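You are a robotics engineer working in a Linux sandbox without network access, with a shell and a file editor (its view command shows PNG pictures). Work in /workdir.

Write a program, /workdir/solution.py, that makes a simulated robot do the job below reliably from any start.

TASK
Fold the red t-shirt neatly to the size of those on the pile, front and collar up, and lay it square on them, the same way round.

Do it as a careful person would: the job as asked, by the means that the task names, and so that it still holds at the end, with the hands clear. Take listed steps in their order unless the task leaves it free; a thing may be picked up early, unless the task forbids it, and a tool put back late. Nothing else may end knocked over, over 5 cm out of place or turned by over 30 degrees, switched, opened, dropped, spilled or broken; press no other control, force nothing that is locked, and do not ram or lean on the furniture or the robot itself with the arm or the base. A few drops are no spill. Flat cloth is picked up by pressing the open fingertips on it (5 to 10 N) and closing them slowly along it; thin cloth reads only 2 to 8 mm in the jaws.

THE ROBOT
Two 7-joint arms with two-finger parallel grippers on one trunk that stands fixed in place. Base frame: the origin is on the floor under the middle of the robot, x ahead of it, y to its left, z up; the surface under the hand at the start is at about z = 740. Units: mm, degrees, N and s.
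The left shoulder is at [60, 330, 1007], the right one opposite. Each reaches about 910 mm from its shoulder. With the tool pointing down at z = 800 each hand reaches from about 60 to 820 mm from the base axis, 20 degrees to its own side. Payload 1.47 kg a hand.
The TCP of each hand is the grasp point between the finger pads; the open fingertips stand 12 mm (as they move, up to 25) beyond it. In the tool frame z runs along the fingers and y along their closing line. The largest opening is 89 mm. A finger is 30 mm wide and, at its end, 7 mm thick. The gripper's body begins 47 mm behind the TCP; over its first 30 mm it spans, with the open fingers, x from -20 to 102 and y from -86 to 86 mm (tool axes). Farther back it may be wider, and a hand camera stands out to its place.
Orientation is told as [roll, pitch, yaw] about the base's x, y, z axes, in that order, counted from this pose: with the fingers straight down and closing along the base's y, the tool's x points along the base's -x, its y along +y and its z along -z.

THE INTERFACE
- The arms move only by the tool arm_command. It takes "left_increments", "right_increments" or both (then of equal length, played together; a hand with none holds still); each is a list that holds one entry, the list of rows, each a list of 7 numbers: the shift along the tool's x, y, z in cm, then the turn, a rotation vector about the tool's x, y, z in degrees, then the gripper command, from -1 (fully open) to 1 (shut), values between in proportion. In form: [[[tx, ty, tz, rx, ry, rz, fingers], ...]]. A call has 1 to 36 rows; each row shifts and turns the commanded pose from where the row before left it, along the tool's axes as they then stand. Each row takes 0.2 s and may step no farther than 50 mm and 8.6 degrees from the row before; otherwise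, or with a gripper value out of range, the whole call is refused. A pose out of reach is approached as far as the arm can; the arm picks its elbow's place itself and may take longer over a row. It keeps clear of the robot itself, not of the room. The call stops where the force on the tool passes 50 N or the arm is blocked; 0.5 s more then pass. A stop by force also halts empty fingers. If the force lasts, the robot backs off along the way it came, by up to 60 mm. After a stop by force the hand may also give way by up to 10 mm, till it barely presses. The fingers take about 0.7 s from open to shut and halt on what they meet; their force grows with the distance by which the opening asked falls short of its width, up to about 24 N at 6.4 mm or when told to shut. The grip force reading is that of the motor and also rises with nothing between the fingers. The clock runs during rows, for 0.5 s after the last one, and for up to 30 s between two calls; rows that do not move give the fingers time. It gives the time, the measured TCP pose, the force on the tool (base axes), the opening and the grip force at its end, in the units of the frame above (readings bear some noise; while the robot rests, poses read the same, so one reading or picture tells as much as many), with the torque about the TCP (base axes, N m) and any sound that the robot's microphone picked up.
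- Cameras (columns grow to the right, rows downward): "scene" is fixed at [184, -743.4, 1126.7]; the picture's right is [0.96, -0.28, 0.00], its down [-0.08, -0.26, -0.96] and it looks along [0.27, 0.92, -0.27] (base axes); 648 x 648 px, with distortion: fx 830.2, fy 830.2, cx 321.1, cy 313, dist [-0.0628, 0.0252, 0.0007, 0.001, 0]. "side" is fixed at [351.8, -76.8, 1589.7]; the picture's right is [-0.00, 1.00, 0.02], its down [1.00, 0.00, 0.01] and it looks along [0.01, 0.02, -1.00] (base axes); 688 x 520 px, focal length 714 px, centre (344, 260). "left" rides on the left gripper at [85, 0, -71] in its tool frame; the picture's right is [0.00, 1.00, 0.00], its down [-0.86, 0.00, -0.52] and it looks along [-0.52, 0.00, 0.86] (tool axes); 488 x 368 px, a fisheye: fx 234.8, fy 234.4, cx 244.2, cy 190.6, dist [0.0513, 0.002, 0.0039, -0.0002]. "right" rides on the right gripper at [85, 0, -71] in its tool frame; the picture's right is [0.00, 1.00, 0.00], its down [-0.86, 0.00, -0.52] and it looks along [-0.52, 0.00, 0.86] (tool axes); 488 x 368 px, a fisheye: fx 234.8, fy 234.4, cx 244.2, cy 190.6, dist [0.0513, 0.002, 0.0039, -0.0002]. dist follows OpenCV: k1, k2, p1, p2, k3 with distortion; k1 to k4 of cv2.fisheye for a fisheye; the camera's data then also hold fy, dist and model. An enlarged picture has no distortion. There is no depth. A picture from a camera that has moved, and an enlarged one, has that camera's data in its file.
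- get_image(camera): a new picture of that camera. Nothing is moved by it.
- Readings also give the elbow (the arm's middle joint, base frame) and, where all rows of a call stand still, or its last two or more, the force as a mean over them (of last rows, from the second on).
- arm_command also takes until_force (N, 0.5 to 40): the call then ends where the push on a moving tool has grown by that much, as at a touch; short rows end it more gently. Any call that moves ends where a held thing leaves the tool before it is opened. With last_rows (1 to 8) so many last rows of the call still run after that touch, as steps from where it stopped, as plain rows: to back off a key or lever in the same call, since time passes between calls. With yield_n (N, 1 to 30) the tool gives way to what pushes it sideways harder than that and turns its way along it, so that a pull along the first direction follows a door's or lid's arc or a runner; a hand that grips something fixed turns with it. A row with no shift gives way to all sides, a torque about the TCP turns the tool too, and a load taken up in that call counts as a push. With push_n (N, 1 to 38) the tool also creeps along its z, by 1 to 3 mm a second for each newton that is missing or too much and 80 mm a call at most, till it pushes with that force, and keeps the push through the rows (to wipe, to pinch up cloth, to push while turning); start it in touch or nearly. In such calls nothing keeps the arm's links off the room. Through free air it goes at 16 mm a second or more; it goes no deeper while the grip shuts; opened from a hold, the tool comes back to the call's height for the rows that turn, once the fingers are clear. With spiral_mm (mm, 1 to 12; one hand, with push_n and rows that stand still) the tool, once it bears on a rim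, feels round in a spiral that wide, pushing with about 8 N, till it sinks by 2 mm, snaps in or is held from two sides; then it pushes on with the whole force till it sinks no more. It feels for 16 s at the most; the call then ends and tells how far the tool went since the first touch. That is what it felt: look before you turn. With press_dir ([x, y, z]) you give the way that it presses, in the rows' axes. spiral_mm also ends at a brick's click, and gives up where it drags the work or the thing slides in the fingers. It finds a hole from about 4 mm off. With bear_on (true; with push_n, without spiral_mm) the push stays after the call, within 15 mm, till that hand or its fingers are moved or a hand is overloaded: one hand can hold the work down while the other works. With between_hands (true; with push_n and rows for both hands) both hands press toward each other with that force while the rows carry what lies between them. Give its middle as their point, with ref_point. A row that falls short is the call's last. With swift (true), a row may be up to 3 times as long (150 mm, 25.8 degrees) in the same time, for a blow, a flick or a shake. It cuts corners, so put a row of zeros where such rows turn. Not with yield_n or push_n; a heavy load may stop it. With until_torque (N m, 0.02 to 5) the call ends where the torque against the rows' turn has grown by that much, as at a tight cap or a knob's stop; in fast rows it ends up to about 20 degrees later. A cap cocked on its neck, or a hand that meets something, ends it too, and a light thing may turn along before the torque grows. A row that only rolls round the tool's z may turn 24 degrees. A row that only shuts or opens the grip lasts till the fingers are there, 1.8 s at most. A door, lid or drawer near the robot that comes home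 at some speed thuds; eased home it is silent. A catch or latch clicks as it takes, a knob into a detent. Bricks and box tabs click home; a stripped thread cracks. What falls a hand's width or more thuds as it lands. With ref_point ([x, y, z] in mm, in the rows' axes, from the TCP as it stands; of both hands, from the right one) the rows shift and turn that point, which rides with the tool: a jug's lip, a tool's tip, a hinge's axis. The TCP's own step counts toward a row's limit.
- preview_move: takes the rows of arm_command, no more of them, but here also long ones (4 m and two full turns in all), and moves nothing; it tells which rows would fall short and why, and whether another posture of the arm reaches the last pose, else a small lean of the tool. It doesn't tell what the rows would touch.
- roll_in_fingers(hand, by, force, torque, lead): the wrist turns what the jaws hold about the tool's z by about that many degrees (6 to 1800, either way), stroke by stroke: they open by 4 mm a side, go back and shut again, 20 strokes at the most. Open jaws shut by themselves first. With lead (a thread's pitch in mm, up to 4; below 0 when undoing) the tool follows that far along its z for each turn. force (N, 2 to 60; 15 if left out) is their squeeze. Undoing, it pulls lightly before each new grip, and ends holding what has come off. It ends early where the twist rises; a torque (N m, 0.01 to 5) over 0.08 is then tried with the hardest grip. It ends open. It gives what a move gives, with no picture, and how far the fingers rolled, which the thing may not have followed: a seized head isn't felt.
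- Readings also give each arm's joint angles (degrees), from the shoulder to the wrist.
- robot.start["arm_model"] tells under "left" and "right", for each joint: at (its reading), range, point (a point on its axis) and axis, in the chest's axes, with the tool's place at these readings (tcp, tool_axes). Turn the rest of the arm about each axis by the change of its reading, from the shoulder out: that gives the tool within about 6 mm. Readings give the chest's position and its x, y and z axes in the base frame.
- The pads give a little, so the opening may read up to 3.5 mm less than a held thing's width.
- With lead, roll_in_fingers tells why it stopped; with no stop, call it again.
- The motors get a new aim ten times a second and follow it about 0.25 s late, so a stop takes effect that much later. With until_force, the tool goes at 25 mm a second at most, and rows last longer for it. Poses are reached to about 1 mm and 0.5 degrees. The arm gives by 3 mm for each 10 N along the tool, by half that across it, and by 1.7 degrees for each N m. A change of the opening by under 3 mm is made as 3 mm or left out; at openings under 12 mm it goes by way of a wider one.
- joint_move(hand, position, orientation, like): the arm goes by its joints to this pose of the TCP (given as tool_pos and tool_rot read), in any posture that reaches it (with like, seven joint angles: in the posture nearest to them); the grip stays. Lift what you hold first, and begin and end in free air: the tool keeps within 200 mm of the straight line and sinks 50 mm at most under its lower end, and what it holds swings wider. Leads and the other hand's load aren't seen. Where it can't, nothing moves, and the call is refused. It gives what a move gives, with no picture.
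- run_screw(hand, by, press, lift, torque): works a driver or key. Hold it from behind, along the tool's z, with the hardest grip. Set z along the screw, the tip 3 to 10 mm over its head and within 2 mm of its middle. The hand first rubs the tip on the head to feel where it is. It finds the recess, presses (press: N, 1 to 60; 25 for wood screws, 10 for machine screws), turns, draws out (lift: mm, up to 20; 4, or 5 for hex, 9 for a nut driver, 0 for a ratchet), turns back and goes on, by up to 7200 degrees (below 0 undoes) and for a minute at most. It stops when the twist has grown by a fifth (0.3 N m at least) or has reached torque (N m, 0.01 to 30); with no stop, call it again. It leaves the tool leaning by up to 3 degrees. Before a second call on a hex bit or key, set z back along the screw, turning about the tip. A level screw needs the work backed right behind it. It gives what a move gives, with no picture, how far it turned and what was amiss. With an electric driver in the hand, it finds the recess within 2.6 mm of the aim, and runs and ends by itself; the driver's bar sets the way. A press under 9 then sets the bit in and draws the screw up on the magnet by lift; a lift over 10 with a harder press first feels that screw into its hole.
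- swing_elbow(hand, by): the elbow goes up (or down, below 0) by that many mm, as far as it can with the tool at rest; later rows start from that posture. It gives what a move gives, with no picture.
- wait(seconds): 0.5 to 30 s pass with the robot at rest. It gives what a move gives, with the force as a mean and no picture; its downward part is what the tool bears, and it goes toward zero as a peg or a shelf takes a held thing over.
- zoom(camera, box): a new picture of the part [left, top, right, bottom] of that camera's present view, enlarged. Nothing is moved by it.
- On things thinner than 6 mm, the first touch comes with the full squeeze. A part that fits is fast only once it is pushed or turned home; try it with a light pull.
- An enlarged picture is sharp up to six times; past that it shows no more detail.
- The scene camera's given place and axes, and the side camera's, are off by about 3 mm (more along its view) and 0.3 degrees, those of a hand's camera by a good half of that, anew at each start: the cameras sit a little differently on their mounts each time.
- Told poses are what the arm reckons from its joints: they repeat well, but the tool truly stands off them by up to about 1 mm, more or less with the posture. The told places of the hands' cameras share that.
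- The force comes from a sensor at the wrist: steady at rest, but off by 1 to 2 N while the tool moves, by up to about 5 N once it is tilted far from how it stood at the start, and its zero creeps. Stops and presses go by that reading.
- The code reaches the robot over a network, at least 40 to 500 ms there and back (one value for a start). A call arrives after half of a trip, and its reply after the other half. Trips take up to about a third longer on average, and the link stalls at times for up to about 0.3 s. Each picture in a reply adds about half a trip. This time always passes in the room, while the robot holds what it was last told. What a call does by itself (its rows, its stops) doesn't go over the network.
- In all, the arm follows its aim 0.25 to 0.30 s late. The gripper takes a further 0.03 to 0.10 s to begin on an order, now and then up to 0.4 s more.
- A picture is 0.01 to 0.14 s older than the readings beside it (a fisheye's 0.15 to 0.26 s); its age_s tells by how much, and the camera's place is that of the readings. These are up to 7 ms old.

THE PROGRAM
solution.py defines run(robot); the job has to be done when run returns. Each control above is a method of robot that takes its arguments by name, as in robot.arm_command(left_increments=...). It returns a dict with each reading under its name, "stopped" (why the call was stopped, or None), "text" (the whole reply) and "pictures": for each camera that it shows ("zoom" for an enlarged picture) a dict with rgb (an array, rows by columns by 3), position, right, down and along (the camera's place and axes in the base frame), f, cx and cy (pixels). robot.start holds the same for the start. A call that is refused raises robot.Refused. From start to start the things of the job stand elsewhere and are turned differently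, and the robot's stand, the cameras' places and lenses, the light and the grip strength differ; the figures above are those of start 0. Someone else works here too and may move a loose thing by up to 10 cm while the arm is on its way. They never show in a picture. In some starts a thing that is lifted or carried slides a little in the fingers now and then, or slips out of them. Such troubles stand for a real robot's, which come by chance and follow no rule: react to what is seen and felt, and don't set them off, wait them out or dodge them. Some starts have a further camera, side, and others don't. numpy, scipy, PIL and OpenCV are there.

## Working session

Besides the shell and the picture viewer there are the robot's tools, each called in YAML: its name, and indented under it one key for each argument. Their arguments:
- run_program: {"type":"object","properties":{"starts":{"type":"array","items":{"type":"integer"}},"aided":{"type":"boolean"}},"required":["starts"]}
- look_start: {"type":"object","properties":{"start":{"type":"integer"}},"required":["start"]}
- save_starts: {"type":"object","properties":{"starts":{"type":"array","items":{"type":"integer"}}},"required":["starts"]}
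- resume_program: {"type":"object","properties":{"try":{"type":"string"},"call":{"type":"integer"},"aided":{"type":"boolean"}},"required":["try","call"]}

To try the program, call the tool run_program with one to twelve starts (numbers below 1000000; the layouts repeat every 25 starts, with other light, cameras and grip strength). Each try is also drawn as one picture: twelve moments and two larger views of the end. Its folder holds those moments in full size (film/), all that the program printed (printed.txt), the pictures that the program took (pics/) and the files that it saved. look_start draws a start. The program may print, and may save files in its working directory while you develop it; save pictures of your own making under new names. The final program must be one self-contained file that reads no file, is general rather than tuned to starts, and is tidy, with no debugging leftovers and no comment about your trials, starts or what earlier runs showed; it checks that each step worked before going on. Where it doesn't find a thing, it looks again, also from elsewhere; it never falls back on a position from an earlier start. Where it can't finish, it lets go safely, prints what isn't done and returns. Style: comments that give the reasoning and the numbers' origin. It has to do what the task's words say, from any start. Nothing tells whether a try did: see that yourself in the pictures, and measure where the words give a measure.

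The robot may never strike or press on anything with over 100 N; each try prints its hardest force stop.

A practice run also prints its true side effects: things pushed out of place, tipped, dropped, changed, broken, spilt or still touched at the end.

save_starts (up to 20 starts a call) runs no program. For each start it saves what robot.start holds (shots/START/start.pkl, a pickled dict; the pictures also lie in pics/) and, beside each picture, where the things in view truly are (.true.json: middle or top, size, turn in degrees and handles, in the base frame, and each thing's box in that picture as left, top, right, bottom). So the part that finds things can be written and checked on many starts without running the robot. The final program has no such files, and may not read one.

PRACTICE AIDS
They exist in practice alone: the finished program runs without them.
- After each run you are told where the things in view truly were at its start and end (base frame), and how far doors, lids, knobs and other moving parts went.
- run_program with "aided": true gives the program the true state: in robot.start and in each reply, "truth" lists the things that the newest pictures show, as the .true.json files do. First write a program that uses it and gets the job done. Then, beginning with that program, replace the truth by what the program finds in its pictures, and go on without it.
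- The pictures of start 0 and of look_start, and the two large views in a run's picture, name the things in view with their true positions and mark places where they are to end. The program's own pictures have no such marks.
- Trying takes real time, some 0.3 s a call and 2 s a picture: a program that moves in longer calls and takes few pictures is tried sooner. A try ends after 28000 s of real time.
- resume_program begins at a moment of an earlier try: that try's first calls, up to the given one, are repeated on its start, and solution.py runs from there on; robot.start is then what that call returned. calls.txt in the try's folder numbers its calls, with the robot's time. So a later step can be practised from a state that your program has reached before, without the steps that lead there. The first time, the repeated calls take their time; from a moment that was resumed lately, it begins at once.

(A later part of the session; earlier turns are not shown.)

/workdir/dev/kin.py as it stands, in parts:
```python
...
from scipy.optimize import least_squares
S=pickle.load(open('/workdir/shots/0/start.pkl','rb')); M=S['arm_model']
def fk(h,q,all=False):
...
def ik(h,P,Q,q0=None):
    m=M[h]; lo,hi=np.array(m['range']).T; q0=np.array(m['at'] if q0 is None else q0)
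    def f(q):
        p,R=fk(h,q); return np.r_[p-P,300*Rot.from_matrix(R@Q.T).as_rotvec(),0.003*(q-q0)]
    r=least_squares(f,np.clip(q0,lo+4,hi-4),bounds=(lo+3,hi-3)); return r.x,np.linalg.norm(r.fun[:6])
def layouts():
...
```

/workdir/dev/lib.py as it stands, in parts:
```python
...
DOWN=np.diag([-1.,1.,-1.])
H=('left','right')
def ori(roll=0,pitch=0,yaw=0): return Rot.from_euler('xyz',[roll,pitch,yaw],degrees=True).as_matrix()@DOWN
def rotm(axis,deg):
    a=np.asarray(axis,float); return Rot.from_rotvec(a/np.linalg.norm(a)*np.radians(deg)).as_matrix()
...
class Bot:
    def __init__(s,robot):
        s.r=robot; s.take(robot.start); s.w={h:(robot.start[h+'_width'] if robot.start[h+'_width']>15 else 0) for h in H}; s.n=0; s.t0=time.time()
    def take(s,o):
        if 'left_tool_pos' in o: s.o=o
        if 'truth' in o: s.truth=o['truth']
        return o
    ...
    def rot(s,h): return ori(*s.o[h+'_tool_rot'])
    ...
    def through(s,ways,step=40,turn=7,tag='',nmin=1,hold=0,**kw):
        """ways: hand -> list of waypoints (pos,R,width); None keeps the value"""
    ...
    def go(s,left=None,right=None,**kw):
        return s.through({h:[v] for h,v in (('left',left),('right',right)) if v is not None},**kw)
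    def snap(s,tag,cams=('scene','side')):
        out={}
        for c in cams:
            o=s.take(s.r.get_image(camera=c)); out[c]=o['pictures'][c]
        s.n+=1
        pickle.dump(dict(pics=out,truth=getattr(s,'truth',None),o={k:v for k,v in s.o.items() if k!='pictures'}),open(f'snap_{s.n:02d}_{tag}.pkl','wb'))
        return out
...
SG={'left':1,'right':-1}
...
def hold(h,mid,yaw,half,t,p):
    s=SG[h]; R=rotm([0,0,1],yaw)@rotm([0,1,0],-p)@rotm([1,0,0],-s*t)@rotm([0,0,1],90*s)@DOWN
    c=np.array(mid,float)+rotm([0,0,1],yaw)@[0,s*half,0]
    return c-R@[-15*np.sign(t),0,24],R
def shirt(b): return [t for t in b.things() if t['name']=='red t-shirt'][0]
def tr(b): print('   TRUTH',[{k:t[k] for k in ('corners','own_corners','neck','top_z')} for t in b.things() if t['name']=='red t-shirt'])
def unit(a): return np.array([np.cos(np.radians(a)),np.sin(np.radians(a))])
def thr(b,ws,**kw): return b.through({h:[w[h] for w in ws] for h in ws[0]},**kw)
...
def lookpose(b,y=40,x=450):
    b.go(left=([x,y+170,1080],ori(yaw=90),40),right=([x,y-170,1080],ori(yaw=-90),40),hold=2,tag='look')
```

View /workdir/runs/007_start2/film.png

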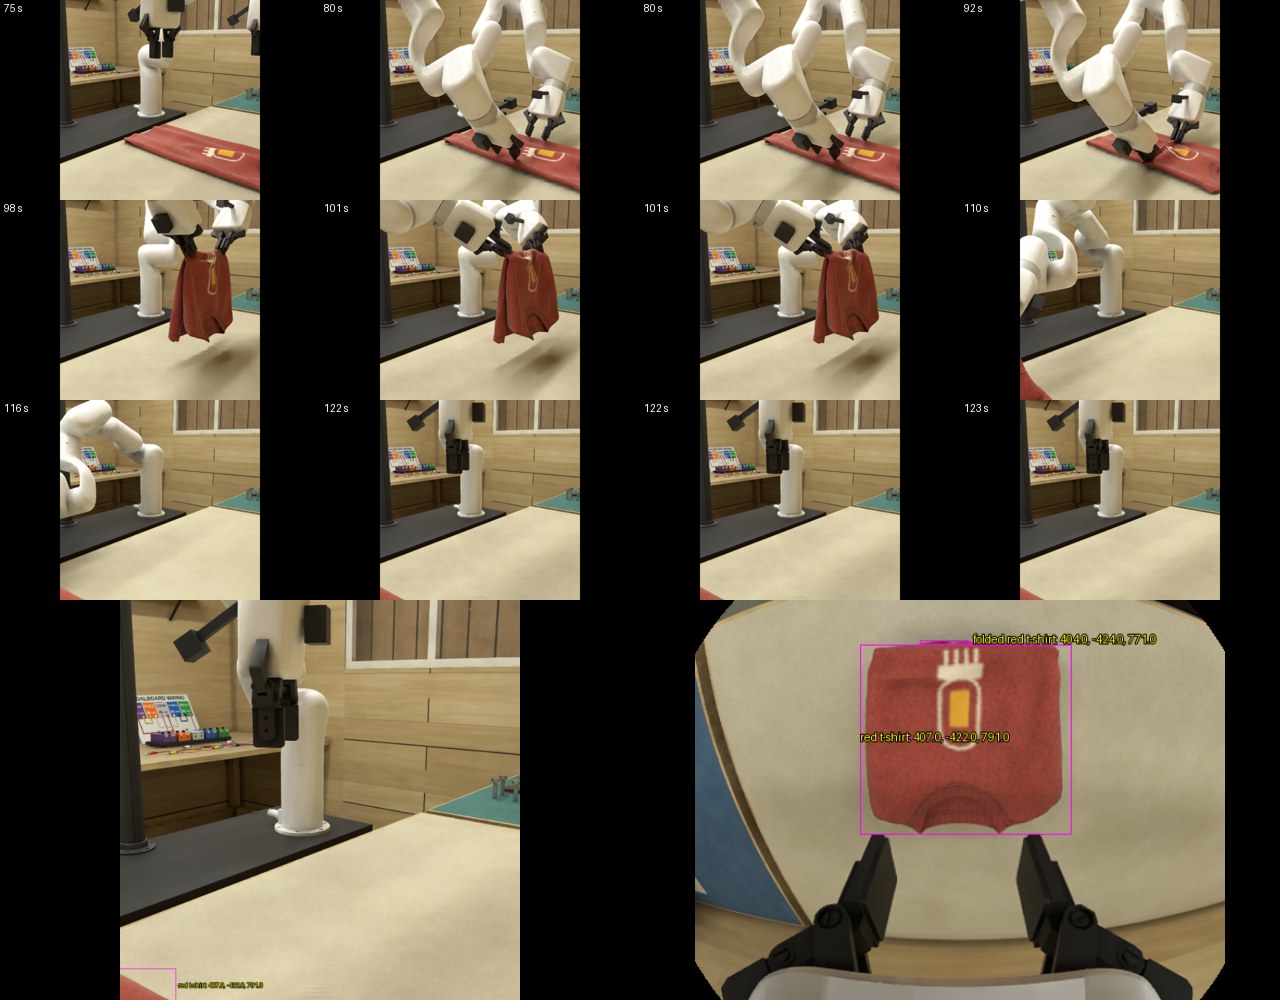

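```bash
cd /workdir && cat > tmp/k1.py <<'E'
import sys; sys.path.insert(0,'dev')
from kin import *; from lib import *
print(M['left']); print(M['right']['range'])
for i,(s,p) in enumerate(layouts()):
    oc=np.array(s['own_corners'])[:,:2]; hem=(oc[0]+oc[1])/2; v=oc[0]-oc[1]; yaw=np.degrees(np.arctan2(-v[0],v[1]))
    c=np.array(p[0]['centre'][:2]); a=p[0]['yaw']+90; u=unit(a); w=unit(a+90)
    cs=np.array([c+k*u+l*w for k in(-122,122) for l in (-107,107)])
    m=hem+26*unit(yaw)
    print(i,hem.round(),round(yaw,1),'pile',c,round(a),'ymax',cs[:,1].max().round(),'dL',np.linalg.norm(m+155*unit(yaw+90)-[60,330]).round(),'dR',np.linalg.norm(m-155*unit(yaw+90)-[60,-330]).round())
for d in (180,200,220,240,260,300):
    q,e=ik('left',np.array([60+d*.9,330-d*.436,767]),ori(yaw=90)); print(d,q.round(),round(e,1))
E
python tmp/k1.py; cat runs/009_start2/printed.txt | head -20
```

```text
{'at': [28.81, 1.71, 5.37, 111.57, -0.25, 66.83, -145.79], 'range': [[-175.0, 175.0], [-116.0, 118.0], [-175.0, 175.0], [-3.0, 181.0], [-175.0, 175.0], [-95.0, 178.0], [-175.0, 175.0]], 'point': [[60.0, 330.0, 0.0], [60.0, 330.0, 0.0], [67.6, 325.8, 292.9], [111.1, 296.3, 291.3], [396.6, 102.2, 227.2], [396.6, 102.2, 227.2], [459.3, 59.6, 130.1]], 'axis': [[0.0, 0.0, -1.0], [0.482, 0.8762, 0.0], [-0.0261, 0.0143, -0.9996], [0.5618, 0.8272, -0.0028], [-0.7593, 0.5171, 0.3951], [0.5633, 0.8263, 0.0013], [0.0007, -0.002, 1.0]], 'slides': [False, False, False, False, False, False, False], 'tcp': [459.2, 59.9, -19.7], 'tool_axes': [[-1.0, 0.0013, 0.0007], [0.0013, 1.0, 0.002], [-0.0007, 0.002, -1.0]]}
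[[-175.0, 175.0], [-116.0, 118.0], [-175.0, 175.0], [-3.0, 181.0], [-175.0, 175.0], [-95.0, 178.0], [-175.0, 175.0]]
0 [227. -90.] -0.0 pile [ 465. -513.] -7 ymax -392.0 dL 328.0 dR 211.0
1 [234.  54.] 6.3 pile [ 344. -378.] 0 ymax -271.0 dL 218.0 dR 318.0
2 [204.  36.] -1.7 pile [ 404. -424.] 2 ymax -313.0 dL 224.0 dR 267.0
3 [262.  88.] 0.6 pile [ 432. -365.] -11 ymax -237.0 dL 242.0 dR 350.0
4 [230.  80.] 0.5 pile [ 440. -375.] 12 ymax -245.0 dL 217.0 dR 323.0
5 [274.  84.] 5.2 pile [ 415. -363.] -4 ymax -248.0 dL 243.0 dR 364.0
6 [206.  44.] 0.8 pile [ 455. -434.] 0 ymax -327.0 dL 214.0 dR 279.0
7 [226. 136.] 6.6 pile [ 450. -340.] 9 ymax -215.0 dL 178.0 dR 378.0
8 [271.  32.] 6.3 pile [ 372. -420.] 9 ymax -295.0 dL 261.0 dR 330.0
9 [240.  32.] 4.6 pile [ 423. -411.] 1 ymax -302.0 dL 240.0 dR 302.0
10 [238.  50.] -1.7 pile [ 546. -434.] -15 ymax -299.0 dL 244.0 dR 301.0
11 [224. -66.] 0.6 pile [ 432. -511.] 14 ymax -378.0 dL 305.0 dR 221.0
12 [250.  94.] -0.6 pile [ 426. -341.] -14 ymax -208.0 dL 233.0 dR 343.0
13 [222. -16.] 1.7 pile [ 521. -482.] 10 ymax -355.0 dL 264.0 dR 251.0
14 [238. 206.] -7.7 pile [ 544. -336.] 19 ymax -195.0 dL 227.0 dR 421.0
15 [244.  35.] 1.4 pile [ 433. -437.] 24 ymax -290.0 dL 249.0 dR 301.0
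16 [210. 149.] -2.0 pile [ 423. -307.] 9 ymax -182.0 dL 184.0 dR 366.0
17 [266. 144.] 5.8 pile [ 392. -316.] 27 ymax -165.0 dL 219.0 dR 406.0
18 [240.  50.] -2.0 pile [ 414. -414.] -18 ymax -275.0 dL 246.0 dR 300.0
19 [240.  32.] 2.4 pile [ 344. -318.] 3 ymax -205.0 dL 245.0 dR 298.0
20 [238. 134.] -0.5 pile [ 375. -321.] -16 ymax -185.0 dL 209.0 dR 370.0
21 [227.  10.] -0.0 pile [ 374. -400.] -16 ymax -264.0 dL 254.0 dR 267.0
22 [210.  -8.] -0.5 pile [ 361. -476.] -4 ymax -361.0 dL 256.0 dR 242.0
23 [249. 102.] -1.9 pile [ 479. -378.] 14 ymax -245.0 dL 232.0 dR 347.0
24 [238.  42.] 5.2 pile [ 508. -425.] 4 ymax -310.0 dL 231.0 dR 309.0
180 [ -24. -101.   90.  178.   90.  101. -112.] 7.0
200 [ -16.  -45.   67.  178.   65.   46. -104.] 0.0
220 [  6. -24.  30. 178.  28.  25. -82.] 0.0
240 [ 11. -18.  20. 175.  16.  23. -74.] 0.0
260 [ 12. -13.  18. 171.  11.  22. -71.] 0.0
300 [ 18.  -5.   9. 164.   2.  22. -66.] 0.0
[over] t=5.7 real=10 stop=None
     left [235.2, 183.6, 777.4] [0.2, 19.9, 88.4] F [-0.1, 0.1, 0.1] w 32.0 0.0 q [72.3, -70.4, -92.2, 178.2, -82.3, 52.2, -25.8]
     right [226.0, -113.6, 777.6] [0.1, 19.9, -91.7] F [0.1, -0.1, 0.0] w 31.7 0.0 q [82.8, -21.7, -47.3, 180.4, -4.4, 2.1, -48.0]
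[close] t=7.7 real=20 stop=None
     left [234.8, 183.5, 773.4] [0.2, 19.8, 88.4] F [0.2, 0.0, 0.2] w 0.0 23.1 q [72.9, -69.8, -93.7, 178.0, -83.8, 51.4, -25.4]
     right [226.9, -114.6, 772.3] [0.2, 19.9, -91.7] F [-0.1, -0.3, -0.1] w 0.0 22.9 q [87.2, -20.1, -51.6, 180.4, -3.4, -0.1, -49.3]
[lift] t=12.6 real=37 stop=None
     left [223.0, 192.5, 1242.0] [-0.4, 20.3, 89.8] F [0.1, -0.1, 0.2] w 0.0 22.9 q [91.9, -60.5, -20.2, 112.3, -14.4, 105.5, -18.0]
     right [225.0, -111.4, 1242.6] [-0.1, 20.1, -90.1] F [-0.1, -0.3, -0.2] w 0.0 22.7 q [70.1, -43.9, -13.6, 110.8, 1.0, 95.0, -30.9]
   TRUTH [{'corners': [[199.0, -147.0, 742.0], [582.0, -252.0, 742.0], [600.0, 297.0, 742.0], [210.0, 218.0, 742.0]], 'own_corners': [[210.0, 218.0, 742.0], [199.0, -147.0, 742.0], [582.0, -252.0, 742.0], [600.0, 297.0, 742.0]], 'neck': [688.0, 20.0, 742.0], 'top_z': 747.0}]
[lay] t=19.5 real=49 stop=None
     left [688.7, 192.9, 772.7] [0.2, 19.9, 90.0] F [-0.4, 0.0, 0.1] w 0.0 22.9 q [141.2, -78.3, -105.9, 81.4, -58.6, 64.7, -56.6]
     right [690.0, -112.3, 773.1] [-0.2, 20.1, -90.1] F [0.0, -0.3, -0.4] w 0.0 22.7 q [40.8, 58.0, -42.2, 76.7, 62.7, 65.3, -107.8]
[open] t=21.3 real=52 stop=None
     left [688.6, 193.0, 772.8] [0.2, 19.9, 90.0] F [-0.3, -0.1, 0.0] w 30.0 0.0 q [141.2, -78.3, -105.9, 81.4, -58.6, 64.7, -56.5]
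     right [689.9, -112.2, 773.3] [-0.1, 20.1, -90.1] F [0.0, -0.4, -0.4] w 30.0 0.0 q [40.8, 58.0, -42.2, 76.7, 62.7, 65.3, -107.8]
[up] t=22.6 real=54 stop=None
     left [705.3, 189.2, 827.9] [0.2, 19.9, 90.0] F [0.3, 0.0, 0.3] w 30.0 0.0 q [144.4, -75.1, -102.8, 75.0, -55.1, 70.8, -57.7]
     right [705.2, -108.5, 828.5] [-0.1, 20.0, -90.1] F [0.0, -0.2, -0.3] w 30.0 0.0 q [38.6, 55.8, -42.9, 70.3, 58.7, 70.9, -102.8]
[look] t=25.6 real=58 stop=None
```

```bash
cd /workdir && cat >> dev/lib.py <<'E'
from scipy.optimize import least_squares
def fk(m,q):
    R=np.eye(3); t=np.zeros(3)
    for a,p,q0,qi in zip(m['axis'],m['point'],m['at'],q):
        r=rotm(a,qi-q0); p=np.array(p); t=t+R@(p-r@p); R=R@r
    return R@np.array(m['tcp'])+t+[0,0,1007],R@np.array(m['tool_axes']).T
def ik(m,P,Q):
    lo,hi=np.array(m['range']).T; d=P[:2]-np.array(m['point'][0][:2]); az=np.degrees(np.arctan2(d[1],d[0])); r=np.hypot(*d)
    q0=np.array([-az,(r-350)*.17,0,np.clip(178-(r-230)*.23,30,170),0,40,0.]); 
    q0[6]=min(np.arange(-170,171,10),key=lambda a:Rot.from_matrix(fk(m,np.r_[q0[:6],a])[1]@Q.T).magnitude())
    def f(q):
        p,R=fk(m,q); return np.r_[p-P,300*Rot.from_matrix(R@Q.T).as_rotvec(),0.02*(q-q0)*[1,.1,1,.1,.3,.1,.1]]
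    r=least_squares(f,np.clip(q0,lo+4,hi-4),bounds=(lo+3,hi-3)); return r.x,np.linalg.norm(r.fun[:6])
def rpy(R): return [float(v) for v in Rot.from_matrix(R@DOWN.T).as_euler('xyz',degrees=True)]
def jm(b,h,P,R):
    q,e=ik(b.model[h],np.asarray(P,float),R); print('   jm',h,np.round(P),q.round(),round(e,1))
    try: b.take(b.r.joint_move(hand=h,position=[float(v) for v in P],orientation=rpy(R),like=[float(v) for v in q]))
    except b.r.Refused as ex:
        print('   refused',ex); b.through({h:[(P,R,None)]},hold=2)
def pinch(b,hands=H,settle=4,n=4):
    d=b.rot(hands[0]).T@[0,0,-1.]
    return b.through({h:[(None,None,None)]*settle+[(None,None,b.w[h]*(1-(i+1)/n)) for i in range(n)] for h in hands},push_n=7,press_dir=[float(v) for v in d],tag='pinch')
E
python - <<'E'
import re
s=open('/workdir/dev/lib.py').read()
s=s.replace("s.r=robot; s.take(robot.start);","s.r=robot; s.model=MODEL; s.take(robot.start);")
import pickle
M=pickle.load(open('/workdir/shots/0/start.pkl','rb'))['arm_model']
s=s.replace("H=('left','right')\n","H=('left','right')\nMODEL="+repr(M)+"\n",1)
s=s.replace("s.model=MODEL;","s.model=robot.start.get('arm_model',MODEL);")
open('/workdir/dev/lib.py','w').write(s)
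E
cat > dev/e8.py <<'E'
VAR={(204,36):1,(271,32):1,(210,149):1,(206,44):2,(240,32):2,(238,50):3,(244,35):3,(227,10):4,(210,-8):4}
def run(robot):
    b=Bot(robot)
    oc=np.array(shirt(b)['own_corners'])[:,:2]; hem=(oc[0]+oc[1])/2; v=oc[0]-oc[1]; yaw=np.degrees(np.arctan2(-v[0],v[1]))
    var=VAR[min(VAR,key=lambda k:np.linalg.norm(hem-k))]; print('VARIANT',var)
    yc=40
    if var==1:
        m=hem+unit(yaw)*26; cs={}
        for h in H:
            c=150
            while np.linalg.norm(m+SG[h]*c*unit(yaw+90)-[60,330*SG[h]])<240: c-=5
            cs[h]=c
        print(cs); off=(cs['left']-cs['right'])/2; half=(cs['left']+cs['right'])/2; m=m+off*unit(yaw+90); yc+=off; t=0
    else:
        half,a={2:(110,445),3:(160,420),4:(215,390)}[var]; m=hem+unit(yaw)*a; t=20
    def W(mid,w,p=0,yaw=yaw,half=half): return {h:(*hold(h,mid,yaw,half,t,p),w) for h in H}
    for h in ('right','left'): jm(b,h,*W([*m,860],32)[h][:2])
    thr(b,[W([*m,752],34)],hold=2,tag='over')
    pinch(b)
    b.snap('closed',('left','right'))
    k=dict(yaw=0,half=half+2)
    if var==1:
        thr(b,[W([m[0]+20,m[1],800],0,half=half+2),W([310,yc,1050],0,**k),W([240,yc,1225],0,**k)],step=40,hold=3,tag='lift')
        b.snap('top',('scene',)); tr(b)
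        thr(b,[W([x,yc,740+z],0,**k) for x,z in [(245,455),(330,390),(450,275),(580,140),(660,50),(700,6)]],step=30,hold=1,tag='lay')
        e=[715,yc,800]
    else:
        thr(b,[W([m[0]-20,m[1],800],0,half=half+2),W([620,yc,1000],0,25,**k),W([700,yc,740+a+25],0,45,**k)],step=40,hold=3,tag='lift')
        b.snap('top',('scene',)); tr(b)
        x1=700-a
        thr(b,[W([x,yc,740+z],0,p,**k) for x,z,p in [(695,a-5,45),(620,a-65,30),(x1+250,265,10),(x1+120,140,0),(x1+40,50,0),(x1,6,0)]],step=30,hold=1,tag='lay')
        e=[x1-10,yc,800]
    b.go(left=(None,None,30),right=(None,None,30),nmin=2,hold=1,tag='open')
    thr(b,[W(e,30,**k)],tag='up')
    lookpose(b)
    b.snap('look',('scene','left','right')); tr(b)
E
cat dev/lib.py dev/e8.py > solution.py; python -c "import solution"
```

```text
(no output)
```

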